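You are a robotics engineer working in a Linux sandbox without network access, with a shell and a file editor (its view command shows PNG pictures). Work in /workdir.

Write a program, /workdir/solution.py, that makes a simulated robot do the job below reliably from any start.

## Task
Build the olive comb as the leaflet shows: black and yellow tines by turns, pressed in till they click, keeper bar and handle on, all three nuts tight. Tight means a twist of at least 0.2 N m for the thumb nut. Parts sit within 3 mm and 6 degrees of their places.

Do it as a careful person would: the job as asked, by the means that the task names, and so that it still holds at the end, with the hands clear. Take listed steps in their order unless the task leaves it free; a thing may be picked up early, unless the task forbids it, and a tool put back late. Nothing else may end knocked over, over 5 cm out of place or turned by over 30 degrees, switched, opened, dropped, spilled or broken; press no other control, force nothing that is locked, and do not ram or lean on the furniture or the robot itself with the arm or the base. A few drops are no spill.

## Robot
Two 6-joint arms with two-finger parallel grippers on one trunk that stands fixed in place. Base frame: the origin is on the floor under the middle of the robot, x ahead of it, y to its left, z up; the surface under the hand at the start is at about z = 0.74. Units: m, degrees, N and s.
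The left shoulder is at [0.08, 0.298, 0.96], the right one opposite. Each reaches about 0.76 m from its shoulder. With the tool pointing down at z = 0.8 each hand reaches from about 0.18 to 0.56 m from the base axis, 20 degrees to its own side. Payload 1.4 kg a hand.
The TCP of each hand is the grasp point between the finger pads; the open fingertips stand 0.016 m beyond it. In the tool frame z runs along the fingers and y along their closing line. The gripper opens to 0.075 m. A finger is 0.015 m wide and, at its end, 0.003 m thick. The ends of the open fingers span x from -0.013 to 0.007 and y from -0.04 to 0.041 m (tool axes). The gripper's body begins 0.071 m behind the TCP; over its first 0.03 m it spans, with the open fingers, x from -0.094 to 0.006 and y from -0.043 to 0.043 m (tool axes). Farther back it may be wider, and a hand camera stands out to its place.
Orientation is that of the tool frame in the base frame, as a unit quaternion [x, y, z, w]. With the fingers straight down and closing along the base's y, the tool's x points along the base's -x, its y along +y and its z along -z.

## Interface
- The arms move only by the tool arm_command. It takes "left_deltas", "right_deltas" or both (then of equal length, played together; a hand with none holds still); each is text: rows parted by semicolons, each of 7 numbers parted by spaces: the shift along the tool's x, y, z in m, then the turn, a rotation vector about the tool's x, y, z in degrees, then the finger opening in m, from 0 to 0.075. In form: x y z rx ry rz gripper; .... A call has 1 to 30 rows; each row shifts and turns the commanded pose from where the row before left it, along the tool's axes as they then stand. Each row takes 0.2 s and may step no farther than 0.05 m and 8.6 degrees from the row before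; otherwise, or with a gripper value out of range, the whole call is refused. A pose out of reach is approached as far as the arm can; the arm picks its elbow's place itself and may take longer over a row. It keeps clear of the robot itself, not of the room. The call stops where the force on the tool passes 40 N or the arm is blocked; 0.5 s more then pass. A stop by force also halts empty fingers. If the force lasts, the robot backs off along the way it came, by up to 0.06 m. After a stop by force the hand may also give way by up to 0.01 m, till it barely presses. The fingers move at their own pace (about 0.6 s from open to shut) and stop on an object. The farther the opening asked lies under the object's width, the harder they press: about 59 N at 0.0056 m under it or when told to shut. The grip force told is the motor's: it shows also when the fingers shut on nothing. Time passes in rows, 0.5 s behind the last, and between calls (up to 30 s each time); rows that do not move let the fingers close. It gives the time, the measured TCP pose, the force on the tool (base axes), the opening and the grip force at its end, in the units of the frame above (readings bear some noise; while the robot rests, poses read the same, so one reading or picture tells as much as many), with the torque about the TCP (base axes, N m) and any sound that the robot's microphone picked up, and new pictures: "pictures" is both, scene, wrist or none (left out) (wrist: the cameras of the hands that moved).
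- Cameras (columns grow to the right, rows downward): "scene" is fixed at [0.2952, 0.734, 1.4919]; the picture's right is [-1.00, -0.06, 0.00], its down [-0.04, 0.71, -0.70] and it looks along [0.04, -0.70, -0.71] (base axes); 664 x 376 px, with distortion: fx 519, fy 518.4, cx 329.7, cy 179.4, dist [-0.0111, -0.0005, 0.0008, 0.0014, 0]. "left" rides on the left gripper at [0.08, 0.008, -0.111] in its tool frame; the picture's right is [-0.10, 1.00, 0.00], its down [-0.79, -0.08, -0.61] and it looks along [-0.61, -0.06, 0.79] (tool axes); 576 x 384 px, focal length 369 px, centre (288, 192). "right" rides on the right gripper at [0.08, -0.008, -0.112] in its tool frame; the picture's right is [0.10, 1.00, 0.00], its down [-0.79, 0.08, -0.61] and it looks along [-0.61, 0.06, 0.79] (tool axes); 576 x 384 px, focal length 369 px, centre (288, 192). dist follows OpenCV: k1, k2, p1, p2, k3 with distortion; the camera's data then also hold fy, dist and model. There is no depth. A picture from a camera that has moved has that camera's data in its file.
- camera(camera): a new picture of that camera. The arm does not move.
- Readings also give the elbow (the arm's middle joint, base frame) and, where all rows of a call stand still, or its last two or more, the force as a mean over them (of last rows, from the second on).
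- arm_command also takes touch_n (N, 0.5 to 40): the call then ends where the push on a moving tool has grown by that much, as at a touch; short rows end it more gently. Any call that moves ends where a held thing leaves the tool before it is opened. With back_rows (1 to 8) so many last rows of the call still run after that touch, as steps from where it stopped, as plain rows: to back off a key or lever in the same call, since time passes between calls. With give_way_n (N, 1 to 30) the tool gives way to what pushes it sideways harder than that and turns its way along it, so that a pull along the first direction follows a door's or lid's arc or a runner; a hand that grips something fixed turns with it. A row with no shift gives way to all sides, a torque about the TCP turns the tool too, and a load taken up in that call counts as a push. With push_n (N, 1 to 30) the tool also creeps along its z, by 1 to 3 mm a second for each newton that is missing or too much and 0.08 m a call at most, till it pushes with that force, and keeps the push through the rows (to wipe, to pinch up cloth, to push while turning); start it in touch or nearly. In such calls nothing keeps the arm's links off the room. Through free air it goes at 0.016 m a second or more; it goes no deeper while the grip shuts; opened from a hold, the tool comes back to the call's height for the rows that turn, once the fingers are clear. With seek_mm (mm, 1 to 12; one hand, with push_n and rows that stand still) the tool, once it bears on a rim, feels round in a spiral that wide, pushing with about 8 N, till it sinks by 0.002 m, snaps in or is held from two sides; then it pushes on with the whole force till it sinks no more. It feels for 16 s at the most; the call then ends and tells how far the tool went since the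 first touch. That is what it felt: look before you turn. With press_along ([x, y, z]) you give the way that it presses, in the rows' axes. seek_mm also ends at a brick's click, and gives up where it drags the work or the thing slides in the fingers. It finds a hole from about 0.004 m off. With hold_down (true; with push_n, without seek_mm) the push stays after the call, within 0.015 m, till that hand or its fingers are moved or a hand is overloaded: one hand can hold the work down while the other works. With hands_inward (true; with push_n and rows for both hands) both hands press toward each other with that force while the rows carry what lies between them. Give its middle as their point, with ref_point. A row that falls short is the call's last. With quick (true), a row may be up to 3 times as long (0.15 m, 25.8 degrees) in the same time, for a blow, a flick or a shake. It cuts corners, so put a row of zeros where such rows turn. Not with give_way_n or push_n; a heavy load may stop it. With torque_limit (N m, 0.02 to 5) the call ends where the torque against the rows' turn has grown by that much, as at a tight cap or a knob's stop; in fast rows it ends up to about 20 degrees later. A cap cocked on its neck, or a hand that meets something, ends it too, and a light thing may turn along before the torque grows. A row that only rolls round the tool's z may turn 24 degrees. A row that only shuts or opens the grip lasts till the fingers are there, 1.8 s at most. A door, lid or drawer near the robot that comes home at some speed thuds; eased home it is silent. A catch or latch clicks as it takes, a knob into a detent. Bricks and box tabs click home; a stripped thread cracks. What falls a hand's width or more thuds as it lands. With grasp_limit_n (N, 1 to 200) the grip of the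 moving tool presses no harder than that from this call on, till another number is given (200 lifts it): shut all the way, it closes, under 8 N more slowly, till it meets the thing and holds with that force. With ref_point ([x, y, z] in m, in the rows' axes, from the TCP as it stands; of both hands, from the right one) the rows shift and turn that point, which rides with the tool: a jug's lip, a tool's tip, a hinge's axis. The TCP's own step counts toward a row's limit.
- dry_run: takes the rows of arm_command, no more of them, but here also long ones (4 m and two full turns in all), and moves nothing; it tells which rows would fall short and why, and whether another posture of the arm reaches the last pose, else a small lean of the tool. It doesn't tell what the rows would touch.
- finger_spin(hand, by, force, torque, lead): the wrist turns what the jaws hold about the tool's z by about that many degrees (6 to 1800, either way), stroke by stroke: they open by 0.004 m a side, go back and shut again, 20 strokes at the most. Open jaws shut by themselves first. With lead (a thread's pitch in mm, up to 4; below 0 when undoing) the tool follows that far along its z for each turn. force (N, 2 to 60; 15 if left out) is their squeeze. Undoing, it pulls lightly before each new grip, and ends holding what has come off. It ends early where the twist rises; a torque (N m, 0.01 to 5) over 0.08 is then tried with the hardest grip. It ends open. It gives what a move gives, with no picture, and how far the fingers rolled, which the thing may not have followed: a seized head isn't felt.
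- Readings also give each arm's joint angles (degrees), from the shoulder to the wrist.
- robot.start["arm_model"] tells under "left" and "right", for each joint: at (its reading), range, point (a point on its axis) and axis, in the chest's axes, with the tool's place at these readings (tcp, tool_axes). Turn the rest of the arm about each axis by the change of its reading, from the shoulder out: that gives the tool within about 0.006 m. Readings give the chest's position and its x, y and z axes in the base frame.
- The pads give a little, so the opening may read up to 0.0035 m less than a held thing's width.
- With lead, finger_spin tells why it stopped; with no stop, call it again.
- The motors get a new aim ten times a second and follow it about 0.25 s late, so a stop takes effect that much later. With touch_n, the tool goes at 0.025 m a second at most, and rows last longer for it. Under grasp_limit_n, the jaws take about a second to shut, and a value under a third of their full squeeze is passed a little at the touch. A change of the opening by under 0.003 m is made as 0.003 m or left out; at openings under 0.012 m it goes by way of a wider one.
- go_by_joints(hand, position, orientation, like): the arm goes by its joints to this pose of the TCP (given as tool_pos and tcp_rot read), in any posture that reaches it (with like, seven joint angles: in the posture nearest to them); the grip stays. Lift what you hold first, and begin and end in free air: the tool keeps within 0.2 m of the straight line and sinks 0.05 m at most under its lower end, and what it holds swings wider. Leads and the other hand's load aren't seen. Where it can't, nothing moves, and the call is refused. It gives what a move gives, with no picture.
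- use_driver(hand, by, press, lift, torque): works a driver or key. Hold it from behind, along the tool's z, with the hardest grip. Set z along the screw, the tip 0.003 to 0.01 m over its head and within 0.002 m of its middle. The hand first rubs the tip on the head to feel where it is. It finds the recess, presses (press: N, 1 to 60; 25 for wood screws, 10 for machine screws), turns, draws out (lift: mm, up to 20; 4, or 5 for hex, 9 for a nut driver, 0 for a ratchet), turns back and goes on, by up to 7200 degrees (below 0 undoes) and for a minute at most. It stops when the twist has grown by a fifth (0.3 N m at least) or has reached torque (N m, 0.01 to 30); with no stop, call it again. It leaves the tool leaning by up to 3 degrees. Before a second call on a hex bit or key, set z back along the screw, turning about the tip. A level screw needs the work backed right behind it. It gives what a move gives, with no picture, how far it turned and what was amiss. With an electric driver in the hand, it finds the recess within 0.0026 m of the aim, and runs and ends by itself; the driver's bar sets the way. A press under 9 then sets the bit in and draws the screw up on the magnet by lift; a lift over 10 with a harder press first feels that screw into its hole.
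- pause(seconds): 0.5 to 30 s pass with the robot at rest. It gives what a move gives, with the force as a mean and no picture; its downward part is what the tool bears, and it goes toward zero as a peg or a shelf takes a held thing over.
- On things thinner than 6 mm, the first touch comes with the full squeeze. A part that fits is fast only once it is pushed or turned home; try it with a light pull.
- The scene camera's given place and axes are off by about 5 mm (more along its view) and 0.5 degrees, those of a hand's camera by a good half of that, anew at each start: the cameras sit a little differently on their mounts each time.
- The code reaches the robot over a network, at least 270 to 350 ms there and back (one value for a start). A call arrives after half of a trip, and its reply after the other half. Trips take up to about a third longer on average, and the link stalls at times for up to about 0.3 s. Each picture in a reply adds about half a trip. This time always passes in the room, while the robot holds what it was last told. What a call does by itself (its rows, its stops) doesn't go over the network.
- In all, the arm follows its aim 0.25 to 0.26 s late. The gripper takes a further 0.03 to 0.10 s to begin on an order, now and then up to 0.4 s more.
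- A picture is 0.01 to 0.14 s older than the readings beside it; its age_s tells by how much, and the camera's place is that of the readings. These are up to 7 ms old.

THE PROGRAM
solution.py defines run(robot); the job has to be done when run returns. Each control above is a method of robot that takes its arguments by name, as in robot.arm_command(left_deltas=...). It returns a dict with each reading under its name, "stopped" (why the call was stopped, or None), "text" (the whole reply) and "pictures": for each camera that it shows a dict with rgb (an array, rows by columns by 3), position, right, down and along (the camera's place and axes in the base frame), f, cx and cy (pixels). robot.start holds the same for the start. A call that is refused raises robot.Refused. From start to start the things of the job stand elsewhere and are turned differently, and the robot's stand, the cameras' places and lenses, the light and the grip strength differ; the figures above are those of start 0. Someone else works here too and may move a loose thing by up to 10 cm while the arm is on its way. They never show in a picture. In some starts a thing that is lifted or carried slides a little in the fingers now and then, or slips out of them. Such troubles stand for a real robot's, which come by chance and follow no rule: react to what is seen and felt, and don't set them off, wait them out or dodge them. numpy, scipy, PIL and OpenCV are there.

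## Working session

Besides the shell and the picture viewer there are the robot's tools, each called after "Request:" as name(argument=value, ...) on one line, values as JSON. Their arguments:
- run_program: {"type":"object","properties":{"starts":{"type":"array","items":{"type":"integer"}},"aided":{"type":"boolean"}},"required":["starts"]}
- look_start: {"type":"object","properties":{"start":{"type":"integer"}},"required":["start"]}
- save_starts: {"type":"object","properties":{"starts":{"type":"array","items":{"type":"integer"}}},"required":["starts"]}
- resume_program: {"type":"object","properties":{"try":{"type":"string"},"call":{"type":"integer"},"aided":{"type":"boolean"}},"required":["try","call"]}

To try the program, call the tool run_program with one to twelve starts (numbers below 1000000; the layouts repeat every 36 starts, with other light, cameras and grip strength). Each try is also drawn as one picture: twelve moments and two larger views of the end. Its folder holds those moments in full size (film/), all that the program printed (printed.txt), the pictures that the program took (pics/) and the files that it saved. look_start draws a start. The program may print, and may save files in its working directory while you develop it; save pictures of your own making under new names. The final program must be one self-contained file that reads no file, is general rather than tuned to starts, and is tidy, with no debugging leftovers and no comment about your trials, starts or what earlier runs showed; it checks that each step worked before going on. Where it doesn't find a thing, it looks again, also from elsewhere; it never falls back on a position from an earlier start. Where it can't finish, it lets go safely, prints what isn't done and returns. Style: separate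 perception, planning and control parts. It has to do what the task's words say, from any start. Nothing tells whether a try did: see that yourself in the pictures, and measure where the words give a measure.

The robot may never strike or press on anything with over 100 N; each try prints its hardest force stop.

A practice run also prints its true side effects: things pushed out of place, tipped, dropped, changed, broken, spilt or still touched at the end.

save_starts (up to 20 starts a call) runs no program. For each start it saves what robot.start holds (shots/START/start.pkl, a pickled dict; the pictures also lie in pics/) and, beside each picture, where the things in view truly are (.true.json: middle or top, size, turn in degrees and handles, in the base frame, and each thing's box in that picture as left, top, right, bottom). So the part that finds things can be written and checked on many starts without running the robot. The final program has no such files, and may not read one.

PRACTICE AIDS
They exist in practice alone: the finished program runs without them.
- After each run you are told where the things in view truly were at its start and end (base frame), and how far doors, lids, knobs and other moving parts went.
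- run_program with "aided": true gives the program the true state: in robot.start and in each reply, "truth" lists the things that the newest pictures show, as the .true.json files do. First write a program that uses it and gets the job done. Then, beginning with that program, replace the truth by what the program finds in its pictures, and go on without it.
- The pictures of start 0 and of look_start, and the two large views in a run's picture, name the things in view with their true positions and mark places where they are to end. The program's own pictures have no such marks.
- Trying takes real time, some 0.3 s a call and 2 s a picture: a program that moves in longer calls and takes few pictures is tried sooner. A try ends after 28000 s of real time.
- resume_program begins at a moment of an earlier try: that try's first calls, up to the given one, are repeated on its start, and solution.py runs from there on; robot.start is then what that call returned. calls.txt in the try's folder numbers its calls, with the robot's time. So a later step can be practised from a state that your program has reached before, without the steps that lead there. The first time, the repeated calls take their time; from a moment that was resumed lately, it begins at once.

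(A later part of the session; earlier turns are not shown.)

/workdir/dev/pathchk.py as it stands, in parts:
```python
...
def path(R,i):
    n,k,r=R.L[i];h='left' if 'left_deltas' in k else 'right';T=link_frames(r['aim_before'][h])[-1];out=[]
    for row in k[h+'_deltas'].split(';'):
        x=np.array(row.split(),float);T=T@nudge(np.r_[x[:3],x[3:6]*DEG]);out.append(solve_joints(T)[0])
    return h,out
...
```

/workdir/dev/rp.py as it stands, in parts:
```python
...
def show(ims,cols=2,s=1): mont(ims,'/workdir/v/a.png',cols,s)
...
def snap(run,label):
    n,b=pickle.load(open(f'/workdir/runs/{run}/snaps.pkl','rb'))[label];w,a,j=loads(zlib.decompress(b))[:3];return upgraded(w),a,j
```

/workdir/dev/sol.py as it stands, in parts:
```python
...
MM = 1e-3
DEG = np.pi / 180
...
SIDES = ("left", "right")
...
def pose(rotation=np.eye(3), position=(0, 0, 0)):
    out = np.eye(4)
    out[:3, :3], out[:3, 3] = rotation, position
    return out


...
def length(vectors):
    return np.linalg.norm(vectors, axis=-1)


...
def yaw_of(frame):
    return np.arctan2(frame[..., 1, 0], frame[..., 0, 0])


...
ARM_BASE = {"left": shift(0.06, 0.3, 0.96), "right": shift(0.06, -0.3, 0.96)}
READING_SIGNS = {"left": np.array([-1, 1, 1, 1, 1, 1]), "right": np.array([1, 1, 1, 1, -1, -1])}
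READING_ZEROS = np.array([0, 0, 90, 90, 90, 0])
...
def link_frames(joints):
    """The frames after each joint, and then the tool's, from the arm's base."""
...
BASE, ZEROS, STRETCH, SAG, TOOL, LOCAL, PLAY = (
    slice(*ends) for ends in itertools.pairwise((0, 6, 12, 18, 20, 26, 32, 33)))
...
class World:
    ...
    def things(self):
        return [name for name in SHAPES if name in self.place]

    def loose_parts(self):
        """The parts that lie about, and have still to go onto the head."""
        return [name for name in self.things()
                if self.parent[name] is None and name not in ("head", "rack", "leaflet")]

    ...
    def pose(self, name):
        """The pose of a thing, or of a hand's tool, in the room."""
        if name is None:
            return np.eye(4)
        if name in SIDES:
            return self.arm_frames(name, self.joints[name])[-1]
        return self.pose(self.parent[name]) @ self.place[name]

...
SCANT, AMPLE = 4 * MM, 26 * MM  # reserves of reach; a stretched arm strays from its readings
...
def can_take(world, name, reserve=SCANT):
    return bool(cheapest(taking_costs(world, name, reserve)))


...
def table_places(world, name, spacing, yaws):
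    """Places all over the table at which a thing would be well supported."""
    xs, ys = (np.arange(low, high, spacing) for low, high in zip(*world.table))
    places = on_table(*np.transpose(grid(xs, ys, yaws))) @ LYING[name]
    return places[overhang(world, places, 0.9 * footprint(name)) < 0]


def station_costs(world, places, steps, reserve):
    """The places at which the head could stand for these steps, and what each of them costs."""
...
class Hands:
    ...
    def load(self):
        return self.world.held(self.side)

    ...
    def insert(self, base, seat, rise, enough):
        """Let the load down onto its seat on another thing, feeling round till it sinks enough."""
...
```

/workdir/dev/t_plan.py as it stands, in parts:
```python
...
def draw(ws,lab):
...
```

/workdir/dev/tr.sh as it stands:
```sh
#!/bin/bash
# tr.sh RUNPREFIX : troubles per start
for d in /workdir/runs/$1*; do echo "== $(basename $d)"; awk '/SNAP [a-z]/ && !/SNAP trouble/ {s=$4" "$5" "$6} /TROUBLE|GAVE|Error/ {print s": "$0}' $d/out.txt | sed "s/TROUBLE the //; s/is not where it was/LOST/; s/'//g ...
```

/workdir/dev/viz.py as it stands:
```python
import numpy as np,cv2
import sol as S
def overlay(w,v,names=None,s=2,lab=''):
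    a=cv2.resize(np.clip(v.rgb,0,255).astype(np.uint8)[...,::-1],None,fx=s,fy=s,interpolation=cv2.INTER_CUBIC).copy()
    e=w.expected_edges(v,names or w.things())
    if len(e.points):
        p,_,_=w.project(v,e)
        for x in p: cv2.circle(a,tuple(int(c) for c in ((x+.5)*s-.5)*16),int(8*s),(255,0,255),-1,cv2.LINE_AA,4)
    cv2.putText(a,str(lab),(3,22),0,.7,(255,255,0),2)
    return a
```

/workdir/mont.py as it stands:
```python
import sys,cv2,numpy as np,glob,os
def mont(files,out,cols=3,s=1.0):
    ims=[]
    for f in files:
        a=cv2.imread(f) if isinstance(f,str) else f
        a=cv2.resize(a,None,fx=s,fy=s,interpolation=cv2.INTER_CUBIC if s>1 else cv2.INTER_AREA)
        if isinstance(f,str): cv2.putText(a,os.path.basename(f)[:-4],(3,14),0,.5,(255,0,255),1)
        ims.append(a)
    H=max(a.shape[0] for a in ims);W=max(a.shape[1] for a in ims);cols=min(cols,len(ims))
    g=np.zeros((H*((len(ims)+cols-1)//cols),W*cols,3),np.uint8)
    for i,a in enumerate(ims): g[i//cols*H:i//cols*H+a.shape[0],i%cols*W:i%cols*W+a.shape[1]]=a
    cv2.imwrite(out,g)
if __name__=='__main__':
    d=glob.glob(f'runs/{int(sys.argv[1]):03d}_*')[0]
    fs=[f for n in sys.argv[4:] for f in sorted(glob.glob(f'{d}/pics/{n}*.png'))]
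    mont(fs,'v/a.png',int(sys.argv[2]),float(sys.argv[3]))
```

```bash
cd /workdir && sh dev/tr.sh 038
```

```text
== 038_start360
nut 3 : [796 2011] right arm was stopped as it turned the nut 3 [tighten, run_down, stroke]
nut 3 : [802 2032] right arm was stopped as it turned the nut 3 [tighten, run_down, stroke]
nut 3 : [803 2040] left arm was stopped on its way [tighten, run_down, aim, reach_for, travel, park, travel]
nut 3 : [804 2048] right arm was stopped on its way [tighten, run_down, aim, reach_for, travel, park, travel]
nut 3 : [1050 2631] head LOST [tighten, wring, aim, reach_for, make_sure, glance]
nut 3 : [1107 2765] head LOST [tighten, wring, aim, reach_for, make_sure, glance]
nut 3 : [1141 2852] right arm was stopped on its way [tighten, wring, aim, reach_for, travel]
nut 3 : [1143 2862] head LOST [tighten, wring, aim, reach_for, make_sure, glance]
nut 3 : [1191 2996] head LOST [tighten, wring, aim, reach_for, make_sure, glance]
nut 3 : [1222 3080] right arm was stopped on its way [tighten, wring, aim, reach_for, travel]
nut 3 : [1234 3109] right arm was stopped on its way [tighten, wring, aim, reach_for, travel]
nut 3 : [1248 3140] right arm was stopped on its way [tighten, wring, aim, reach_for, travel]
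nut 3 : [1248 3140] GAVE UP the right arm was stopped on its way
== 038_start363
== 038_start364
nut 2 : [805 2020] left arm was stopped on its way [tighten, run_down, aim, reach_for, travel]
nut 2 : [979 2446] left arm was stopped on its way [tighten, wring, aim, reach_for, travel]
== 038_start366
== 038_start367
bar  : [280 703] bar LOST [fit, take, reach_for, make_sure, glance]
nut 3 : [486 1222] head LOST [arrange, move, set_down, travel, follow, play, mind_load]
nut 2 : [1063 2559] head LOST [tighten, wring, aim, reach_for]
nut 2 : [1103 2666] head LOST [tighten, wring, aim, reach_for]
== 038_start370
yellow tine 5: [62 177] nut 1 LOST [arrange, move, take, reach_for, glance]
handle  : [861 2143] handle does not sit on its seat []
handle  : [867 2162] handle does not sit on its seat []
handle  : [889 2217] handle does not sit on its seat []
== 038_start371
nut 2 : [854 2060] left arm was stopped on its way [tighten, run_down, aim, reach_for, travel]
nut 2 : [855 2066] right arm was stopped on its way [tighten, run_down, aim, reach_for, travel, park, travel]
nut 2 : [897 2196] left arm was stopped on its way [tighten, run_down, aim, reach_for, travel]
nut 2 : [977 2415] head LOST [tighten, wring, aim, reach_for, make_sure, glance]
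nut 2 : [1000 2490] head LOST [tighten, wring, aim, reach_for]
nut 2 : [1013 2543] head LOST [tighten, wring, aim, reach_for]
== 038_start372
yellow tine 5: [64 180] nut 2 LOST [arrange, move, take, reach_for, glance]
nut 3 : [924 2283] right arm was stopped as it turned the nut 3 [tighten, run_down, stroke]
nut 3 : [970 2428] head LOST [tighten, wring, aim, reach_for, make_sure, glance]
nut 3 : [1026 2581] head LOST [tighten, wring, aim, reach_for, make_sure, glance]
== 038_start373
bar  : [254 669] bar LOST [fit, take, reach_for, glance]
nut 2 : [512 1310] nut 2 cannot be brought to its place [arrange, plan_arrangement, plan_arrangement]
nut 2 : [512 1310] nut 2 cannot be brought to its place [arrange, plan_arrangement, plan_arrangement]
nut 2 : [512 1310] nut 2 cannot be brought to its place [arrange, plan_arrangement, plan_arrangement]
nut 2 : [512 1310] nut 2 cannot be brought to its place [arrange, plan_arrangement, plan_arrangement]
nut 2 : [512 1310] nut 2 cannot be brought to its place [arrange, plan_arrangement, plan_arrangement]
nut 2 : [512 1310] nut 2 cannot be brought to its place [arrange, plan_arrangement, plan_arrangement]
nut 2 : [512 1310] nut 2 cannot be brought to its place [arrange, plan_arrangement, plan_arrangement]
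nut 2 : [512 1310] nut 2 cannot be brought to its place [arrange, plan_arrangement, plan_arrangement]
nut 2 : [512 1310] nut 2 cannot be brought to its place [arrange, plan_arrangement, plan_arrangement]
nut 2 : [512 1310] nut 2 cannot be brought to its place [arrange, plan_arrangement, plan_arrangement]
nut 2 : [512 1310] nut 2 cannot be brought to its place [arrange, plan_arrangement, plan_arrangement]
nut 2 : [512 1310] nut 2 cannot be brought to its place [arrange, plan_arrangement, plan_arrangement]
nut 2 : [512 1310] GAVE UP the nut 2 cannot be brought to its place
== 038_start376
bar  : [259 660] bar LOST [fit, take, reach_for, glance]
nut 1 : [757 1958] head LOST [tighten, run_down, aim, reach_for]
== 038_start377
bar  : [293 765] bar LOST [fit, take, reach_for, glance]
bar  : [297 804] bar LOST [fit, take, reach_for, make_sure, glance]
bar  : [303 845] bar LOST [fit, take, reach_for, glance]
bar  : [316 898] bar LOST [fit, insert, travel, follow, play, mind_load]
bar  : [322 938] bar LOST [fit, take, reach_for, glance]
bar  : [328 980] bar LOST [fit, take, reach_for, glance]
bar  : [334 1021] bar LOST [fit, take, reach_for, glance]
bar  : [338 1060] bar LOST [fit, take, reach_for, make_sure, glance]
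nut 2 : [366 1148] nut 2 cannot be brought to its place [arrange, plan_arrangement, plan_arrangement]
nut 2 : [366 1148] nut 2 cannot be brought to its place [arrange, plan_arrangement, plan_arrangement]
nut 2 : [366 1148] nut 2 cannot be brought to its place [arrange, plan_arrangement, plan_arrangement]
nut 2 : [366 1148] nut 2 cannot be brought to its place [arrange, plan_arrangement, plan_arrangement]
nut 2 : [366 1148] nut 2 cannot be brought to its place [arrange, plan_arrangement, plan_arrangement]
nut 2 : [366 1148] nut 2 cannot be brought to its place [arrange, plan_arrangement, plan_arrangement]
nut 2 : [366 1148] nut 2 cannot be brought to its place [arrange, plan_arrangement, plan_arrangement]
nut 2 : [366 1148] nut 2 cannot be brought to its place [arrange, plan_arrangement, plan_arrangement]
nut 2 : [366 1148] nut 2 cannot be brought to its place [arrange, plan_arrangement, plan_arrangement]
nut 2 : [366 1148] nut 2 cannot be brought to its place [arrange, plan_arrangement, plan_arrangement]
nut 2 : [366 1148] nut 2 cannot be brought to its place [arrange, plan_arrangement, plan_arrangement]
nut 2 : [366 1148] nut 2 cannot be brought to its place [arrange, plan_arrangement, plan_arrangement]
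nut 2 : [366 1148] GAVE UP the nut 2 cannot be brought to its place
== 038_start379
bar  : [257 662] bar LOST [fit, take, reach_for, glance]
bar  : [266 695] bar LOST [fit, take, reach_for, glance]
nut 3 : [925 2358] head LOST [tighten, wring, aim, reach_for, make_sure, glance]
nut 3 : [939 2416] head LOST [tighten, run_down, aim, reach_for]
nut 3 : [980 2526] right arm was stopped on its way [tighten, wring, aim, reach_for, travel]
nut 3 : [981 2531] right arm was stopped on its way [tighten, wring, aim, reach_for, travel]
nut 3 : [982 2538] right arm was stopped on its way [tighten, wring, aim, reach_for, travel]
nut 3 : [983 2545] right arm was stopped on its way [tighten, wring, aim, reach_for, travel]
nut 3 : [984 2552] right arm was stopped on its way [tighten, wring, aim, reach_for, travel]
nut 3 : [985 2560] right arm was stopped on its way [arrange, move, review, view_of, travel, park, travel]
nut 3 : [986 2567] right arm was stopped on its way [arrange, move, review, view_of, travel, park, travel]
nut 3 : [987 2574] right arm was stopped on its way [arrange, move, review, view_of, travel, park, travel]
nut 3 : [988 2582] right arm was stopped on its way [arrange, move, review, view_of, travel, park, travel]
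nut 3 : [989 2589] right arm was stopped on its way [arrange, move, review, view_of, travel, park, travel]
nut 3 : [989 2589] GAVE UP the right arm was stopped on its way
```

```bash
cd /workdir && export OMP_NUM_THREADS=1 && cat dev/rp.py dev/lg.sh; grep -E "PLAN|real time" runs/038_*/out.txt | cut -c10-170 | grep -v "())"
```

```text
import pickle,glob,zlib,sys,os,numpy as np,cv2,json
sys.path.insert(0,'/workdir');sys.path.insert(0,'/workdir/dev')
from mont import mont
from sol import *
import sol as S
from viz import overlay
np.set_printoptions(precision=2,suppress=True,linewidth=200)
class U(pickle.Unpickler):
    def find_class(s,m,n): return getattr(S,n) if m in('solution','__main__','solx') else super().find_class(m,n)
def loads(b):
    import io;return U(io.BytesIO(b)).load()
def upgraded(d):
    w=World.__new__(World);w.__dict__.update(d)
    if len(w.errors['left'])==27:
        n=World(dict(right=[1,0,0],down=[0,1,0],along=[0,0,1],position=[0,0,0]))
        idx=np.concatenate([np.delete(b,np.arange(12,18)) if k in SIDES else b for k,b in n.block.items()])
        n.covariance[np.ix_(idx,idx)]=w.covariance;w.covariance=n.covariance;w.block=n.block
        w.errors={s:np.insert(e,12,np.zeros(6)) for s,e in w.errors.items()}
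    return w
class Run:
    def __init__(s,run):
        s.d=sorted(glob.glob(f'/workdir/runs/{run}*'))[0] if not os.path.isdir(f'/workdir/runs/{run}') else f'/workdir/runs/{run}';s.L=pickle.load(open(s.d+'/log.pkl','rb'))
        s.P=[i for i,(n,k,r) in enumerate(s.L) if r.get('pictures')]
    def pic(s,i,c=None):
        r=s.L[i][2];c=c or list(r['pictures'])[0];p=dict(r['pictures'][c])
        if p['rgb'] is None: p['rgb']=cv2.imread(sorted(glob.glob(f'{s.d}/pics/*_{c}.png'),key=lambda f:int(os.path.basename(f).split('_')[0]))[-sum(1 for k in s.P if k>=i and c in s.L[k][2]['pictures'])])[...,::-1]
        return c,p
    def bgr(s,i,c=None):
        a=np.ascontiguousarray(s.pic(i,c)[1]['rgb'][...,::-1]).copy();cv2.putText(a,str(i),(3,22),0,.7,(255,255,0),2);return a
    def world(s,i):
        w=upgraded(loads(zlib.decompress(s.L[i][2]['world'])));s.read(w,i);return w
    def read(s,w,i):
        a=Arms.__new__(Arms);a.world=w
        while 'left_tool_pos' not in s.L[i][2]: i-=1
        a.take_readings(s.L[i][2])
    def view(s,i,w=None,c=None):
        w=w or s.world(i);c,p=s.pic(i,c);v=View(c,p)
        if c in SIDES: v.hide_fingers(w.mount[c],w.gap[c])
        v.classify(w.eye(c));return w,v
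def show(ims,cols=2,s=1): mont(ims,'/workdir/v/a.png',cols,s)
if __name__=='__main__':
    R=Run(sys.argv[1]);print(R.P);show([R.bgr(int(i)) for i in sys.argv[4:]],int(sys.argv[2]),float(sys.argv[3]))
def snap(run,label):
    n,b=pickle.load(open(f'/workdir/runs/{run}/snaps.pkl','rb'))[label];w,a,j=loads(zlib.decompress(b))[:3];return upgraded(w),a,j
#!/bin/bash
# lg.sh RUN from to : log lines between calls
awk -v a=$2 -v b=$3 '{n=substr($1,2)+0} n>=a && n<=b' /workdir/runs/$1/out.txt | sed 's/bias.*F/F/; s/  */ /g' | cut -c1-${4:-170}
start360/out.txt:[61 152]   PLAN (17 ((nut 1 (0.514 -0.309 0)) (nut 2 (0.289 -0.034 0)) (head (0.419 0.036 -90)))) cpu 18.77
start360/out.txt:[1147 2879]   PLAN (1 ((head (0.379 -0.064 -120)))) cpu 4.05
start360/out.txt:[1251 3155] real time 4779.80 cpu 309.49 pictures 206
start363/out.txt:[37 90]   PLAN (17 ((handle (0.328 0.338 160)) (head (0.378 0.028 -59)))) cpu 16.91
start363/out.txt:[448 1133]   PLAN (4 ((head (0.398 -0.072 -69)))) cpu 6.08
start363/out.txt:[920 2319] real time 3755.30 cpu 194.23 pictures 151
start364/out.txt:[41 104]   PLAN (17 ((bar (0.448 -0.469 140)) (handle (0.398 -0.269 -120)) (nut 1 (0.398 -0.569 0)) (head (0.423 0.006 -59)))) cpu 14.98
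start364/out.txt:[1029 2562] real time 4068.15 cpu 202.18 pictures 169
start366/out.txt:[37 94]   PLAN (15 ((nut 1 (0.425 -0.537 0)) (head (0.455 -0.042 100)))) cpu 21.55
start366/out.txt:[737 1778]   PLAN (3 ((nut 3 (0.475 -0.412 0)) (head (0.475 -0.037 -120)) (head (0.495 -0.022 -100)))) cpu 7.88
start366/out.txt:[1099 2625] real time 4166.04 cpu 201.38 pictures 167
start367/out.txt:[39 94]   PLAN (17 ((bar (0.464 -0.405 -19)) (handle (0.339 0.070 180)) (head (0.434 -0.080 -100)))) cpu 15.42
start367/out.txt:[476 1191]   PLAN (4 ((head (0.434 -0.100 -90)))) cpu 8.68
start367/out.txt:[488 1227]   PLAN (4 ((head (0.434 -0.100 -90)))) cpu 6.75
start367/out.txt:[1065 2565]   PLAN (1 ((head (0.434 -0.180 -100)))) cpu 3.32
start367/out.txt:[1141 2780] real time 4285.91 cpu 245.16 pictures 183
start370/out.txt:[41 105]   PLAN (15 ((bar (0.527 -0.449 180)) (nut 1 (0.527 -0.349 0)) (head (0.457 -0.074 -100)))) cpu 19.78
start370/out.txt:[64 182]   PLAN (15 ((nut 1 (0.527 -0.349 0)) (head (0.457 -0.074 -100)))) cpu 22.54
start370/out.txt:[496 1273]   PLAN (4 ((handle (0.527 -0.374 -19)) (head (0.497 -0.094 -90)))) cpu 5.75
start370/out.txt:[867 2162]   PLAN (2 ((head (0.517 -0.074 -30)))) cpu 4.15
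start370/out.txt:[1134 2805] real time 4406.24 cpu 254.89 pictures 192
start371/out.txt:[43 109]   PLAN (17 ((bar (0.327 -0.557 0)) (head (0.397 0.018 -59)))) cpu 18.85
start371/out.txt:[487 1211]   PLAN (4 ((head (0.437 -0.042 -80)))) cpu 8.04
start371/out.txt:[1052 2651] real time 4095.95 cpu 238.77 pictures 177
start372/out.txt:[45 108]   PLAN (15 ((nut 1 (0.424 -0.540 0)) (nut 2 (0.524 -0.540 0)) (head (0.449 -0.085 110)))) cpu 26.68
start372/out.txt:[70 195]   PLAN (17 ((head (0.474 -0.065 140)) (head (0.449 -0.025 -59)))) cpu 15.96
start372/out.txt:[465 1198]   PLAN (2 ((head (0.429 -0.065 -80)))) cpu 11.92
start372/out.txt:[728 1799]   PLAN (3 ((handle (0.424 -0.440 -120)) (head (0.469 -0.165 -100)))) cpu 8.03
start372/out.txt:[1050 2662] real time 4097.76 cpu 261.39 pictures 188
start373/out.txt:[41 96]   PLAN (11 ((head (0.495 0.035 -90)))) cpu 48.24
start373/out.txt:[231 578]   PLAN (1 ((bar (0.305 -0.175 -100)))) cpu 43.88
start373/out.txt:[513 1345] real time 2892.14 cpu 914.79 pictures 105
start376/out.txt:[45 113]   PLAN (17 ((bar (0.396 -0.571 -40)) (head (0.391 -0.031 -120)))) cpu 22.96
start376/out.txt:[261 665]   PLAN (6 ((head (0.431 -0.031 -69)))) cpu 9.88
start376/out.txt:[986 2510] real time 4008.96 cpu 228.83 pictures 168
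start377/out.txt:[256 643]   PLAN (1 ((bar (0.397 -0.375 160)) (head (0.487 -0.005 -100)))) cpu 83.82
start377/out.txt:[367 1183] real time 3418.40 cpu 1818.22 pictures 115
start379/out.txt:[43 107]   PLAN (17 ((nut 2 (0.262 0.051 0)) (head (0.437 -0.019 -100)))) cpu 17.81
start379/out.txt:[942 2428]   PLAN (1 ((head (0.357 0.021 -130)))) cpu 3.90
start379/out.txt:[984 2552]   PLAN (1 ((head (0.397 -0.059 -120)))) cpu 6.31
start379/out.txt:[985 2560]   PLAN (1 ((head (0.397 -0.059 -120)))) cpu 5.85
start379/out.txt:[986 2567]   PLAN (1 ((head (0.397 -0.059 -120)))) cpu 5.98
start379/out.txt:[987 2574]   PLAN (1 ((head (0.397 -0.059 -120)))) cpu 5.83
start379/out.txt:[988 2582]   PLAN (1 ((head (0.397 -0.059 -120)))) cpu 5.76
start379/out.txt:[991 2593] real time 4038.63 cpu 283.89 pictures 170
```

```bash
cd /workdir && export OMP_NUM_THREADS=1 && cat > /tmp/a.py <<'EOF'
import sys; sys.path.insert(0,'dev')
from rp import *
for run in ('038_start373','038_start377','038_start360','038_start379','038_start371','038_start363'):
    w,a,j=snap(run,'surveyed')
    print(run, 'table',w.table)
    for s in SIDES: print('  ',s,'base',w.errors[s][BASE][:3]/MM,w.errors[s][BASE][3:]/DEG,'zeros',w.errors[s][ZEROS]/DEG,'tool',w.errors[s][TOOL][:3]/MM)
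EOF
python3 /tmp/a.py
```

```text
038_start373 table (array([ 0.26, -0.53]), array([0.88, 0.45]))
   left base [-6.98 -1.38  0.81] [ 0.17  0.13 -0.05] zeros [-0.13 -0.16 -0.15 -2.    1.97  2.1 ] tool [-1.12 -0.11 -0.1 ]
   right base [12.73  3.45 -0.41] [-0.02 -0.71  0.01] zeros [ 0.03  0.23  0.59  0.89 -1.11 -0.37] tool [ 0.17 -0.37 -0.24]
038_start377 table (array([ 0.25, -0.52]), array([0.9 , 0.44]))
   left base [-1.89  1.13  1.66] [-0.07 -0.11  0.03] zeros [ 0.08 -0.03  0.48  1.39  0.51  0.74] tool [-0.94 -0.18 -0.09]
   right base [ 6.66  0.63 -1.95] [-0.38 -0.42 -0.06] zeros [-0.13  0.26  0.46  3.18  0.43 -1.5 ] tool [ 0.17  0.07 -0.05]
038_start360 table (array([ 0.24, -0.48]), array([0.9 , 0.49]))
   left base [12.9  -1.8  -0.55] [ 0.22 -0.57  0.06] zeros [ 0.17  0.53  0.5   3.   -0.39 -1.56] tool [-0.84  0.07 -0.04]
   right base [-7.98 -0.36 -1.17] [-0.39 -0.45  0.01] zeros [ 0.03 -0.17 -0.07 -1.21  0.29  3.27] tool [ 0.29 -0.38 -0.26]
038_start379 table (array([ 0.24, -0.5 ]), array([0.9, 0.5]))
   left base [ 2.77  2.6  -0.49] [-0.27 -0.16  0.04] zeros [0.1  0.08 0.03 1.86 0.74 3.72] tool [-1.11 -0.4  -0.35]
   right base [-1.56  0.4  -0.59] [-0.09 -0.39 -0.01] zeros [-0.03 -0.09  0.14  0.81 -0.43 -0.56] tool [-0.1   0.05  0.05]
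038_start371 table (array([ 0.18, -0.58]), array([0.8 , 0.41]))
   left base [-7.25  6.45 -1.2 ] [ 0.22 -0.76 -0.03] zeros [-0.11  0.11  0.26  0.6  -0.3  -0.28] tool [-1.58  0.33  0.22]
   right base [ 6.85 -0.49 -0.56] [-0.18  0.07  0.  ] zeros [0.01 0.14 0.23 4.12 1.46 3.05] tool [-0.92 -0.25 -0.02]
038_start363 table (array([ 0.28, -0.51]), array([0.92, 0.44]))
   left base [-5.38  6.65  1.83] [ 0.58  0.01 -0.04] zeros [-0.11 -0.04 -0.03 -0.39 -1.12 -2.13] tool [-1.33  0.04 -0.21]
   right base [ 8.89 -8.04 -0.9 ] [ 0.25  0.17 -0.02] zeros [-0.05 -0.16  0.09  3.13  1.75 -2.18] tool [-0.29 -0.08  0.21]
```

```bash
cd /workdir && grep -E "TEXT" runs/038_start360/out.txt | grep -v -E "snap|click|torque grew" | cut -c1-330 | head -30; sh dev/lg.sh 038_start360 784 808 150
```

```text
[795 2010]   TEXT  right hand out of reach, approached as far as the arm can: row 9 (row 9: the arm would meet the other arm; short by 0.0 m and 8.0 degrees)
[801 2031]   TEXT  right hand out of reach, approached as far as the arm can: row 5 (row 5: the arm would meet the other arm; short by 0.001 m and 8.0 degrees)
[803 2040]   TEXT  left hand out of reach, approached as far as the arm can: row 3 (row 3: the arm would meet the other arm; short by 0.021 m and 0.0 degrees)
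[804 2048]   TEXT  right hand out of reach, approached as far as the arm can: row 1 (row 1: the arm would meet the other arm; short by 0.01 m and 0.0 degrees)
[929 2402]   TEXT  right hand out of reach, approached as far as the arm can: row 2 (row 2: the arm would meet the other arm; short by 0.007 m and 1.0 degrees)
[931 2405]   TEXT  right hand out of reach, approached as far as the arm can: row 1 (row 1: the arm would meet the other arm; short by 0.027 m and 6.0 degrees)
[932 2406]   TEXT  right hand out of reach, approached as far as the arm can: row 1 (row 1: the arm would meet the other arm; short by 0.024 m and 5.0 degrees)
[947 2436]   TEXT  right hand out of reach, approached as far as the arm can: row 2 (row 2: the arm would meet the other arm; short by 0.006 m and 1.0 degrees)
[949 2438]   TEXT  right hand out of reach, approached as far as the arm can: row 1 (row 1: the arm would meet the other arm; short by 0.028 m and 7.0 degrees)
[950 2440]   TEXT  right hand out of reach, approached as far as the arm can: row 1 (row 1: the arm would meet the other arm; short by 0.024 m and 5.0 degrees)
[967 2473]   TEXT  right hand out of reach, approached as far as the arm can: row 2 (row 2: the arm would meet the other arm; short by 0.007 m and 1.0 degrees)
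[969 2475]   TEXT  right hand out of reach, approached as far as the arm can: row 1 (row 1: the arm would meet the other arm; short by 0.027 m and 6.0 degrees)
[970 2476]   TEXT  right hand out of reach, approached as far as the arm can: row 1 (row 1: the arm would meet the other arm; short by 0.023 m and 5.0 degrees)
[985 2507]   TEXT  right hand out of reach, approached as far as the arm can: row 2 (row 2: the arm would meet the other arm; short by 0.008 m and 1.0 degrees)
[987 2510]   TEXT  right hand out of reach, approached as far as the arm can: row 1 (row 1: the arm would meet the other arm; short by 0.027 m and 6.0 degrees)
[988 2511]   TEXT  right hand out of reach, approached as far as the arm can: row 1 (row 1: the arm would meet the other arm; short by 0.023 m and 5.0 degrees)
[1001 2538]   TEXT  right hand out of reach, approached as far as the arm can: row 2 (row 2: the arm would meet the other arm; short by 0.007 m and 1.0 degrees)
[1003 2541]   TEXT  right hand out of reach, approached as far as the arm can: row 1 (row 1: the arm would meet the other arm; short by 0.027 m and 6.0 degrees)
[1004 2542]   TEXT  right hand out of reach, approached as far as the arm can: row 1 (row 1: the arm would meet the other arm; short by 0.023 m and 5.0 degrees)
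[1019 2572]   TEXT  right hand out of reach, approached as far as the arm can: row 3 (row 3: the arm would meet the other arm; short by 0.009 m and 1.0 degrees)
[1021 2575]   TEXT  right hand out of reach, approached as far as the arm can: row 1 (row 1: the arm would meet the other arm; short by 0.027 m and 6.0 degrees)
[1022 2576]   TEXT  right hand out of reach, approached as far as the arm can: row 1 (row 1: the arm would meet the other arm; short by 0.022 m and 5.0 degrees)
[1036 2605]   TEXT  right hand out of reach, approached as far as the arm can: row 3 (row 3: the arm would meet the other arm; short by 0.008 m and 1.0 degrees)
[1038 2608]   TEXT  right hand out of reach, approached as far as the arm can: row 1 (row 1: the arm would meet the other arm; short by 0.027 m and 6.0 degrees)
[1039 2609]   TEXT  right hand out of reach, approached as far as the arm can: row 1 (row 1: the arm would meet the other arm; short by 0.023 m and 5.0 degrees)
[1076 2709]   TEXT  right hand out of reach, approached as far as the arm can: row 2 (row 2: the arm would meet the other arm; short by 0.005 m and 1.0 degrees)
[1078 2712]   TEXT  right hand out of reach, approached as far as the arm can: row 1 (row 1: the arm would meet the other arm; short by 0.027 m and 6.0 degrees)
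[1079 2713]   TEXT  right hand out of reach, approached as far as the arm can: row 1 (row 1: the arm would meet the other arm; short by 0.022 m and 5.0 degrees)
[1093 2741]   TEXT  right hand out of reach, approached as far as the arm can: row 2 (row 2: the arm would meet the other arm; short by 0.007 m and 1.0 degrees)
[1095 2744]   TEXT  right hand out of reach, approached as far as the arm can: row 1 (row 1: the arm would meet the other arm; short by 0.027 m and 6.0 degrees)
[784 1974] travel r [ 200. -500. 1000.] lean 0 miss [-0.1 1.9 -2.3] F [-4.7, 6.0, -4.6] gap 35.9
[785 1980] travel l [425. 231. 844.] lean 30 miss [-0.5 -2.3 0.3] F [-0.4, 0.3, 0.2] gap 41.1
[786 1980] track left head True 124/162 124/162 [-0.2 -1.7 0. ] [-0. 0. 0.1] arm [ 0.3 -0.2 -0. ]
[787 1984] travel l [418. 197. 793.] lean 30 miss [ 0.2 0.2 -0.8] F [-4.1, -0.8, 3.2] gap 41.1
[788 1984] track left head True 166/234 164/235 [-0.1 0.1 -0. ] [ 0. 0. -0.] arm [-0. -0.2 0.3]
[789 1989] travel l [418. 197. 783.] lean 30 miss [-0.5 -1. 0. ] F [-0.5, -0.6, 0.7] gap 41.1
[791 2000] travel r [334. 60. 841.] lean 0 miss [2.5 1.5 1.5] F [0.3, -0.5, 1.4] gap 35.9
[792 2000] track right head True 355/443 357/445 [ 0.2 -0.1 -0. ] [ 0. -0. -0.1] arm [-1.1 0.6 0.1]
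[793 2004] travel r [334. 60. 786.] lean 0 miss [-0.2 -0.6 -0.8] F [-0.7, -1.4, 0.0] gap 35.9
[795 2010] TEXT right hand out of reach, approached as far as the arm can: row 9 (row 9: the arm would meet the other arm; short by 0.0 m and 8.0 degr
[796 2011] TROUBLE the right arm was stopped as it turned the nut 3 ['tighten', 'run_down', 'stroke']
[796 2011] SNAP trouble796
[796 2011] stretch [-0. 0. 0. 0. -0. -0.] [ 0.22 -0.04 -0.02 0.02 0.01 0. ]
[796 2011] PLAN (1 ()) cpu 6.26
[796 2011] > run_down
[797 2022] travel r [334. 60. 841.] lean 0 miss [ 0.4 -1. 0.2] F [6.7, 10.5, -0.9] gap 35.5
[798 2022] track right head True 387/521 389/525 [ 0. -0. 0.] [ 0. 0. -0.] arm [-0. 0. -0.2]
[799 2026] travel r [334. 60. 786.] lean 0 miss [0. 0.4 1.7] F [0.8, -0.9, 1.1] gap 35.5
[801 2031] TEXT right hand out of reach, approached as far as the arm can: row 5 (row 5: the arm would meet the other arm; short by 0.001 m and 8.0 de
[802 2032] TROUBLE the right arm was stopped as it turned the nut 3 ['tighten', 'run_down', 'stroke']
[802 2032] SNAP trouble802
[802 2032] stretch [-0. 0. 0. 0. -0. -0.] [ 0.17 -0.03 -0.02 0.01 0.01 0. ]
[802 2032] PLAN (1 ()) cpu 6.08
[802 2032] > run_down
[803 2040] TEXT left hand out of reach, approached as far as the arm can: row 3 (row 3: the arm would meet the other arm; short by 0.021 m and 0.0 deg
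[803 2040] TROUBLE the left arm was stopped on its way ['tighten', 'run_down', 'aim', 'reach_for', 'travel', 'park', 'travel']
[803 2040] SNAP trouble803
[803 2040] stretch [-0. 0. 0. 0. -0. -0.] [ 0.17 -0.03 -0.02 0.01 0.01 0. ]
[803 2040] PLAN (1 ()) cpu 6.08
[803 2040] > run_down
[804 2048] TEXT right hand out of reach, approached as far as the arm can: row 1 (row 1: the arm would meet the other arm; short by 0.01 m and 0.0 deg
[804 2048] TROUBLE the right arm was stopped on its way ['tighten', 'run_down', 'aim', 'reach_for', 'travel', 'park', 'travel']
[804 2048] SNAP trouble804
[804 2048] stretch [-0. 0. 0. 0. -0. -0.] [ 0.17 -0.03 -0.02 0.01 0.01 0. ]
[804 2048] PLAN (1 ()) cpu 6.11
[804 2048] > run_down
[806 2063] travel r [ 200. -500. 1000.] lean 0 miss [-5.9 -0.8 -1.4] F [0.8, -1.8, 0.4] gap 36.3
[808 2074] travel l [425. 243. 835.] lean 40 miss [ 1.6 -0.5 3.2] F [-0.1, 0.1, 1.6] gap 41.1
```

```bash
cd /workdir && grep -h " AT " runs/036_start67/out.txt | tail -8 | cut -c1-150; grep -n "def wring" -B32 -A22 src_v1/g_job.py | cut -c1-130 | head -90
```

```text
[52 785] AT high line -27 n22 H92/0 tw 0.47 bar 0.77 0 post 32.2
[61 801] AT high line -27 n35 H92/0 tw 0.42 bar 0.77 0 post 32.0
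[73 823] AT   undo line 28 n-5 H96/0 tw -0.17 bar 0.77 0 post 32.3
[86 845] AT low tips line -27 n20 H92/0 tw 0.46 bar 0.77 0 post 20.0
[105 888] AT low tips line -26 n27 H90/0 tw 0.51 bar 0.77 0 post 28.2
[117 910] AT   undo line 28 n1 H97/0 tw -0.21 bar 0.77 0 post 29.3
[130 935] AT alone tips line -27 n15 H83/0 tw 0.32 bar 0.77 0 post 243.4
[147 975] AT alone tips line -27 n17 H71/0 tw 0.39 bar 0.77 0 post 208.1
262-        return [self.nut @ turn(z=-angle) @ self.hold for angle in angles]
263-
264-    def bear(self, angles, forces, **options):
265-        return self.arms.bear_down(self.side, self.tools(angles), self.nut[:3, 3],
266-                                   np.broadcast_to(forces, len(angles)), **options)
267-
268-    def aim(self):
269-        plan = plan_stroke(self.world, self.step.name, self.world.pose("head") @ self.step.seat)
270-        if not plan:
271-            raise Trouble(f"the {self.step.name} cannot be turned where it is")
272-        self.side, self.hold, self.span = plan
273-        self.hands.reach_for(self.side, self.step.name, self.hold, NUT_WIDTH + LEAVING, 55 * MM)
274-
275-    def stroke(self, firm):
276-        """Grip the nut and turn it. Returns the angle at which it became snug, or None."""
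277-        world, arms, name = self.world, self.arms, self.step.name
278-        arms.set_fingers(self.side, 0, FULL_GRIP if firm else 15)
279-        if abs(world.gap[self.side] - NUT_WIDTH + MM) > 3 * MM:
280-            arms.set_fingers(self.side, NUT_WIDTH + LEAVING)
281-            raise Lost("head")
282-        if firm:
283-            self.bear([0] * 3, np.linspace(5, HOLD_DOWN, 3))
284-        angles = np.arange(self.span, DEG, -15 * DEG)[::-1]
285-        free = self.bear(angles, HOLD_DOWN * firm, torque_limit=SNUG)
286-        angle = -yaw_of(inverse(self.nut) @ world.pose(self.side) @ inverse(self.hold))
287-        sunk = min(PITCH * angle / (2 * np.pi), self.height)
288-        world.place[name] = shift(z=-sunk) @ world.place[name]
289-        world.loosen_about("head", self.nut, TOUCHED if free else spread(1.5, 0, 0, 5))
290-        if firm and free:
291-            self.bear([self.span] * 2, [HOLD_DOWN / 2, 0])
292-        return None if free else angle
293-
294:    def wring(self, angle):
295-        """Turn the snug nut on, little by little. Tells whether it came to bear enough twist."""
296-        self.bear([angle] * 3, np.linspace(5, HOLD_DOWN, 3))
297-        twists = [0, 0]
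298-        while np.mean(twists[-2:]) < TIGHT and len(twists) < 14 and angle < self.span:
299-            angle += 3 * DEG
300-            self.bear([angle], HOLD_DOWN)
301-            twists.append(self.arms.twist(self.side))
302-        self.bear([angle - 3 * DEG] * 3, np.linspace(HOLD_DOWN, 0, 3))
303-        return np.mean(twists[-2:]) >= TIGHT
304-
305-    def tighten(self):
306-        turned, strokes, snug_at = 0.0, 0, None
307-        while turned < 2 * np.pi * 2 * THREAD / PITCH:
308-            if strokes % 4 == 0 or snug_at is not None:
309-                self.aim()
310-            else:
311-                back = self.tools(np.arange(0, self.span - DEG, 15 * DEG)[::-1])
312-                self.arms.follow(self.side, self.world.joints_for(self.side, np.array(back))[0],
313-                                 quick=True)
314-            firm = self.height < 1.4 * PITCH or snug_at is not None
315-            snug_at = self.stroke(firm)
316-            tight = firm and snug_at is not None and self.wring(snug_at)
```

```bash
cd /workdir && grep -c "other arm" runs/*/out.txt | grep -v ":0"; for s in 364 371 372 379 367 370; do echo == $s; grep -E "TEXT" runs/038_start$s/out.txt | grep -v -E "snap|click|torque grew" | sed 's/out of reach, approached as far as the arm can//' | cut -c1-170 | head -6; done
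```

```text
runs/038_start360/out.txt:41
runs/038_start364/out.txt:2
runs/038_start367/out.txt:3
runs/038_start371/out.txt:4
runs/038_start372/out.txt:1
runs/038_start379/out.txt:12
== 364
[805 2020]   TEXT  left hand : row 7 (row 7: the arm would meet the other arm; short by 0.01 m and 0.0 degrees)
[979 2446]   TEXT  left hand : row 6 (row 6: the arm would meet the other arm; short by 0.008 m and 0.0 degrees)
== 371
[854 2060]   TEXT  left hand : row 7 (row 7: the arm would meet the other arm; short by 0.005 m and 0.0 degrees)
[855 2066]   TEXT  right hand : row 1 (row 1: the arm would meet the other arm; short by 0.013 m and 1.0 degrees)
[897 2196]   TEXT  left hand : row 7 (row 7: the arm would meet the other arm; short by 0.006 m and 0.0 degrees)
[995 2478]   TEXT  right hand : row 5 (row 5: the arm would meet the other arm; short by 0.001 m and 4.0 degrees)
== 372
[923 2282]   TEXT  right hand : row 8 (row 8: the arm would meet the other arm; short by 0.0 m and 5.0 degrees)
== 379
[980 2526]   TEXT  right hand : row 5 (row 5: the arm would meet the other arm; short by 0.021 m and 0.0 degrees)
[981 2531]   TEXT  right hand : row 1 (row 1: the arm would meet the other arm; short by 0.01 m and 1.0 degrees)
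[982 2538]   TEXT  right hand : row 1 (row 1: the arm would meet the other arm; short by 0.01 m and 1.0 degrees)
[983 2545]   TEXT  right hand : row 1 (row 1: the arm would meet the other arm; short by 0.011 m and 1.0 degrees)
[984 2552]   TEXT  right hand : row 1 (row 1: the arm would meet the other arm; short by 0.01 m and 1.0 degrees)
[985 2560]   TEXT  right hand : row 1 (row 1: the arm would meet the other arm; short by 0.01 m and 1.0 degrees)
== 367
[486 1222]   TEXT stopped in row 7 (right hand): the held thing left the tool; the commanded pose is now the measured one 
[1053 2524]   TEXT  right hand : row 4 (row 4: the arm would meet the other arm; short by 0.001 m and 5.0 degrees)
[1054 2525]   TEXT  right hand : row 1 (row 1: the arm would meet the other arm; short by 0.004 m and 1.0 degrees)
[1098 2653]   TEXT  right hand : row 5 (row 5: the arm would meet the other arm; short by 0.001 m and 4.0 degrees)
== 370
```

```bash
cd /workdir && export OMP_NUM_THREADS=1 && cat > dev/aa.py <<'EOF'
import sys; sys.path.insert(0,'dev')
from rp import *
def joints(r,side):
    return (np.delete(r[f"{side}_joint angles"], 2) - READING_ZEROS) * READING_SIGNS[side] * DEG
def segs(side,q):
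    F=ARM_BASE[side]@link_frames(q); p=F[:,:3,3]; T=F[-1]
    t=lambda *v:(T@np.r_[np.array(v)*MM,1])[:3]
    return dict(upper=(p[1],p[2]),fore=(p[2],p[3]),wrist=(p[3],p[4]),body=(p[4],t(-44,0,-71)),fing=(t(-44,0,-71),t(0,0,0)),cam=(t(0,0,-120),t(85,0,-118)))
def dists(ql,qr):
    A,B=segs('left',ql),segs('right',qr);out={}
    for a,(a0,a1) in A.items():
        for b,(b0,b1) in B.items():
            out[a+'-'+b]=length(np.linspace(a0,a1,20)[:,None]-np.linspace(b0,b1,20)).min()/MM
    return out
if __name__=='__main__':
  D=[]
  for d in sorted(glob.glob('runs/03[48]_*')+glob.glob('runs/02[13]_*')):
    L=pickle.load(open(d+'/log.pkl','rb'))
    for i,(n,k,r) in enumerate(L):
        if n=='arm_command' and length(np.array(r['left_tool_pos'])-r['right_tool_pos'])<.3:
            D.append((d[5:],i,'other arm' in r['text'],joints(r,'left'),joints(r,'right')))
  pickle.dump(D,open('dev/aa.pkl','wb'));print(len(D))
  last=None
  for d,i,hit,ql,qr in D:
    if hit:
        x=dists(ql,qr);s=' '.join('%s %d'%(k,x[k]) for k in sorted(x,key=x.get)[:7])
        if last is None or abs(np.r_[ql,qr]-last).max()>8*DEG: print(d,i,s)
        last=np.r_[ql,qr]
  ok=[dists(ql,qr) for d,i,hit,ql,qr in D[::2] if not hit]
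  print({k:int(min(o[k] for o in ok)) for k in ok[0]})
EOF
python3 dev/aa.py
```

```text
Traceback (most recent call last):
  File "/workdir/dev/aa.py", line 18, in <module>
    L=pickle.load(open(d+'/log.pkl','rb'))
                  ~~~~^^^^^^^^^^^^^^^^^^^
FileNotFoundError: [Errno 2] No such file or directory: 'runs/021_start59/log.pkl'
```

View /workdir/runs/038_start379/film.png

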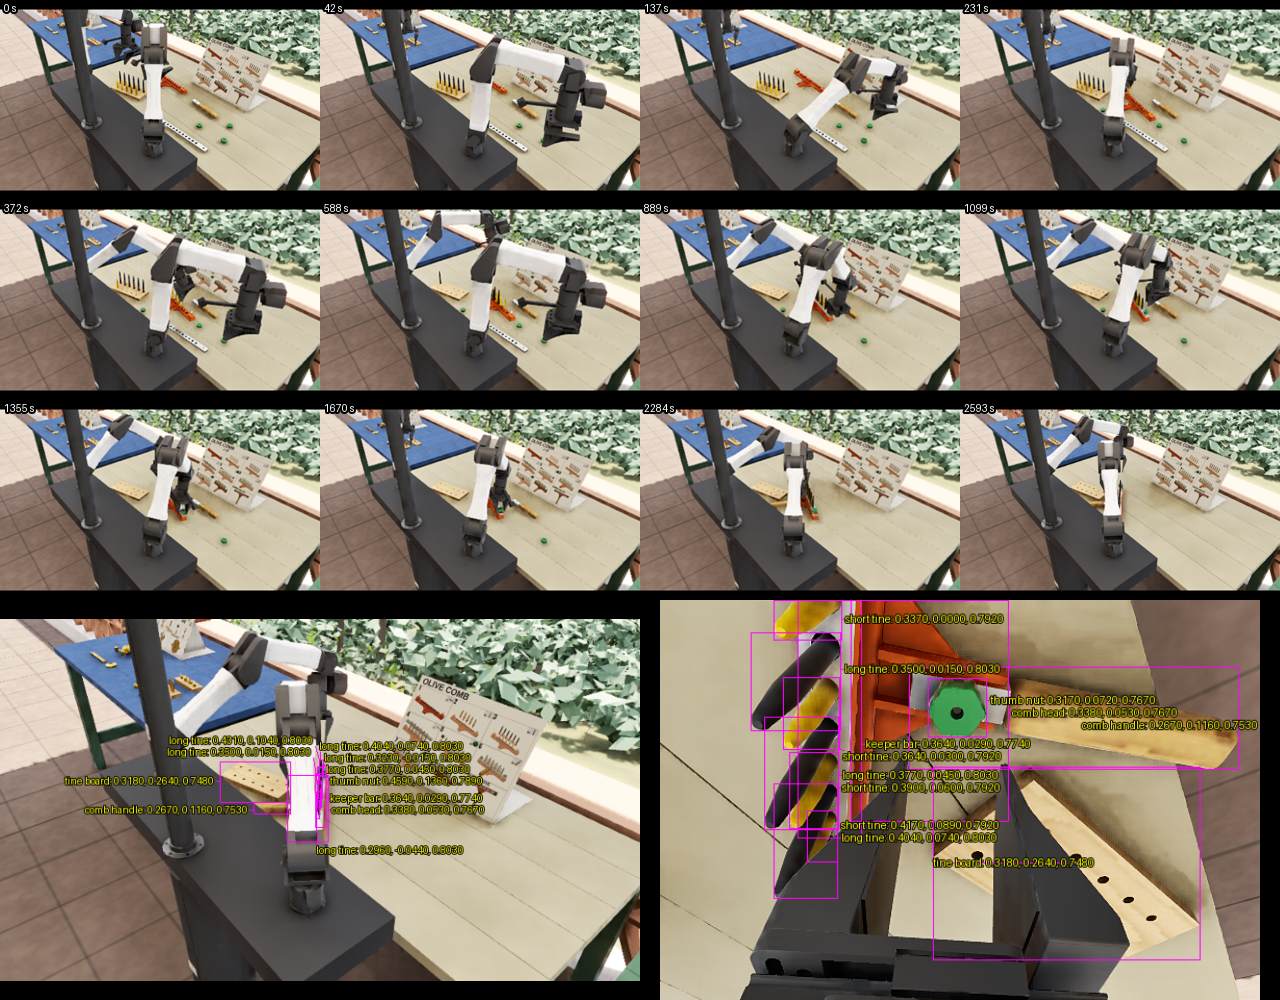

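```bash
cd /workdir && export OMP_NUM_THREADS=1 && sed -i "s#glob.glob('runs/03\[48\]_\*')+glob.glob('runs/02\[13\]_\*')#glob.glob('runs/03[48]_*')+glob.glob('runs/023_*')#" dev/aa.py && python3 dev/aa.py; ls runs/038_start379/film | head -20
```

```text
9338
038_start360 795 cam-body 116 cam-wrist 118 cam-fing 138 cam-cam 144 cam-fore 150 fing-fing 153 fing-body 155
038_start360 929 fing-body 143 fing-fing 143 body-body 144 body-fing 146 body-wrist 162 fing-wrist 162 body-cam 177
038_start360 1076 fing-body 139 fing-fing 139 body-body 140 body-fing 142 body-wrist 159 fing-wrist 159 fore-fore 165
038_start360 1138 cam-body 104 cam-wrist 105 cam-fing 132 cam-fore 136 cam-cam 141 fing-fing 143 fing-body 143
038_start360 1178 cam-body 111 cam-wrist 112 cam-fing 136 cam-cam 138 cam-fore 143 fing-fing 146 fing-body 147
038_start360 1219 cam-body 104 cam-wrist 104 cam-fing 133 cam-fore 134 cam-cam 138 fing-fing 141 fing-body 141
038_start364 805 body-cam 103 wrist-cam 111 fing-cam 116 cam-cam 143 fing-fing 151 body-fing 153 fore-cam 155
038_start364 979 body-cam 112 wrist-cam 117 fing-cam 127 cam-cam 144 fing-fing 153 body-fing 155 fore-cam 156
038_start367 1053 fing-body 126 fing-fing 126 body-body 133 body-fing 135 body-wrist 150 fing-wrist 150 fing-cam 169
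038_start367 1098 fing-body 122 fing-fing 122 body-body 129 body-fing 132 body-wrist 146 fing-wrist 146 fing-cam 166
038_start371 854 body-cam 108 wrist-cam 117 fing-cam 119 cam-cam 137 fing-fing 151 body-fing 156 fore-cam 161
038_start371 995 cam-body 114 cam-wrist 117 cam-fing 134 fing-fing 135 fing-body 137 cam-cam 146 cam-fore 151
038_start372 923 cam-body 114 cam-wrist 114 cam-fore 137 fing-body 142 fing-fing 142 cam-fing 147 cam-cam 158
038_start379 980 cam-body 100 cam-fing 101 cam-wrist 129 cam-cam 141 fore-wrist 151 fore-fore 155 fore-body 155
038_start379 990 cam-wrist 93 cam-body 97 cam-fore 105 fing-body 114 fing-fing 114 cam-cam 151 cam-fing 153
{'upper-upper': 368, 'upper-fore': 154, 'upper-wrist': 154, 'upper-body': 187, 'upper-fing': 235, 'upper-cam': 221, 'fore-upper': 157, 'fore-fore': 149, 'fore-wrist': 149, 'fore-body': 176, 'fore-fing': 188, 'fore-cam': 144, 'wrist-upper': 157, 'wrist-fore': 149, 'wrist-wrist': 164, 'wrist-body': 142, 'wrist-fing': 142, 'wrist-cam': 115, 'body-upper': 172, 'body-fore': 162, 'body-wrist': 138, 'body-body': 110, 'body-fing': 111, 'body-cam': 75, 'fing-upper': 227, 'fing-fore': 190, 'fing-wrist': 138, 'fing-body': 108, 'fing-fing': 108, 'fing-cam': 75, 'cam-upper': 207, 'cam-fore': 135, 'cam-wrist': 102, 'cam-body': 100, 'cam-fing': 103, 'cam-cam': 89}
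00_0s.png
01_42s.png
02_137s.png
03_231s.png
04_372s.png
05_588s.png
06_889s.png
07_1099s.png
08_1355s.png
09_1670s.png
10_2284s.png
11_2593s.png
```

```bash
cd /workdir && export OMP_NUM_THREADS=1 && cat > /tmp/a.py <<'EOF'
import sys; sys.path.insert(0,'dev')
from rp import *
import t_plan
ims=[]
for run in ('038_start373','038_start377'):
    w,a,j=snap(run,'surveyed'); steps=j['steps']
    ims.append(t_plan.draw([w,w],run[-3:]))
    print({n:w.pose(n)[:2,3] for n in w.things() if w.parent[n] is None},[s.name for s in steps[11:]])
    places = np.concatenate([w.pose("head")[None], table_places(w, "head", 20 * MM, np.arange(0, 360, 10) * DEG)])
    for res in (AMPLE,SCANT):
      for c in (17,15):
        g,cs=station_costs(w,places,steps[:c],res); print(run,res,c,len(g), [(g[i][:2,3],round(yaw_of(g[i])/DEG)) for i in np.argsort(cs)[:3]])
    print({n:(can_take(w,n,AMPLE),can_take(w,n)) for n in w.loose_parts()})
show(ims,2,1.4)
EOF
python3 /tmp/a.py
```

```text
{'head': array([ 0.59, -0.16]), 'rack': array([0.39, 0.23]), 'bar': array([ 0.31, -0.37]), 'handle': array([ 0.39, -0.34]), 'leaflet': array([ 0.77, -0.22]), 'nut 1': array([ 0.55, -0.49]), 'nut 2': array([ 0.55, -0.49]), 'nut 3': array([ 0.45, -0.3 ])} ['bar', 'nut 3', 'nut 2', 'nut 3', 'handle', 'nut 1']
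038_start373 0.026000000000000002 17 41 [(array([ 0.4 , -0.07]), -70), (array([0.46, 0.01]), -100), (array([ 0.44, -0.05]), -100)]
038_start373 0.026000000000000002 15 117 [(array([ 0.38, -0.07]), -70), (array([ 0.34, -0.07]), -70), (array([ 0.4 , -0.07]), -70)]
038_start373 0.004 17 106 [(array([ 0.4 , -0.09]), -70), (array([ 0.42, -0.05]), -110), (array([ 0.4 , -0.07]), -70)]
038_start373 0.004 15 174 [(array([ 0.4 , -0.09]), -70), (array([ 0.38, -0.07]), -70), (array([ 0.42, -0.09]), -70)]
{'bar': (True, True), 'handle': (True, True), 'nut 1': (False, False), 'nut 2': (False, False), 'nut 3': (True, True)}
{'head': array([0.56, 0.08]), 'rack': array([0.37, 0.21]), 'bar': array([ 0.26, -0.25]), 'handle': array([ 0.39, -0.17]), 'leaflet': array([ 0.78, -0.11]), 'nut 1': array([ 0.6 , -0.27]), 'nut 2': array([ 0.52, -0.21]), 'nut 3': array([ 0.52, -0.21])} ['bar', 'nut 2', 'nut 3', 'nut 2', 'handle', 'nut 1']
038_start377 0.026000000000000002 17 18 [(array([0.49, 0.04]), -90), (array([ 0.43, -0.06]), -100), (array([0.47, 0.04]), -100)]
038_start377 0.026000000000000002 15 63 [(array([ 0.33, -0.02]), -70), (array([ 0.33, -0.  ]), -70), (array([0.33, 0.02]), -70)]
038_start377 0.004 17 75 [(array([ 0.47, -0.  ]), -100), (array([0.49, 0.06]), -90), (array([ 0.43, -0.02]), -110)]
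038_start377 0.004 15 102 [(array([ 0.33, -0.02]), -70), (array([ 0.33, -0.  ]), -70), (array([0.33, 0.02]), -70)]
{'bar': (False, True), 'handle': (True, True), 'nut 1': (True, True), 'nut 2': (False, False), 'nut 3': (False, False)}
```

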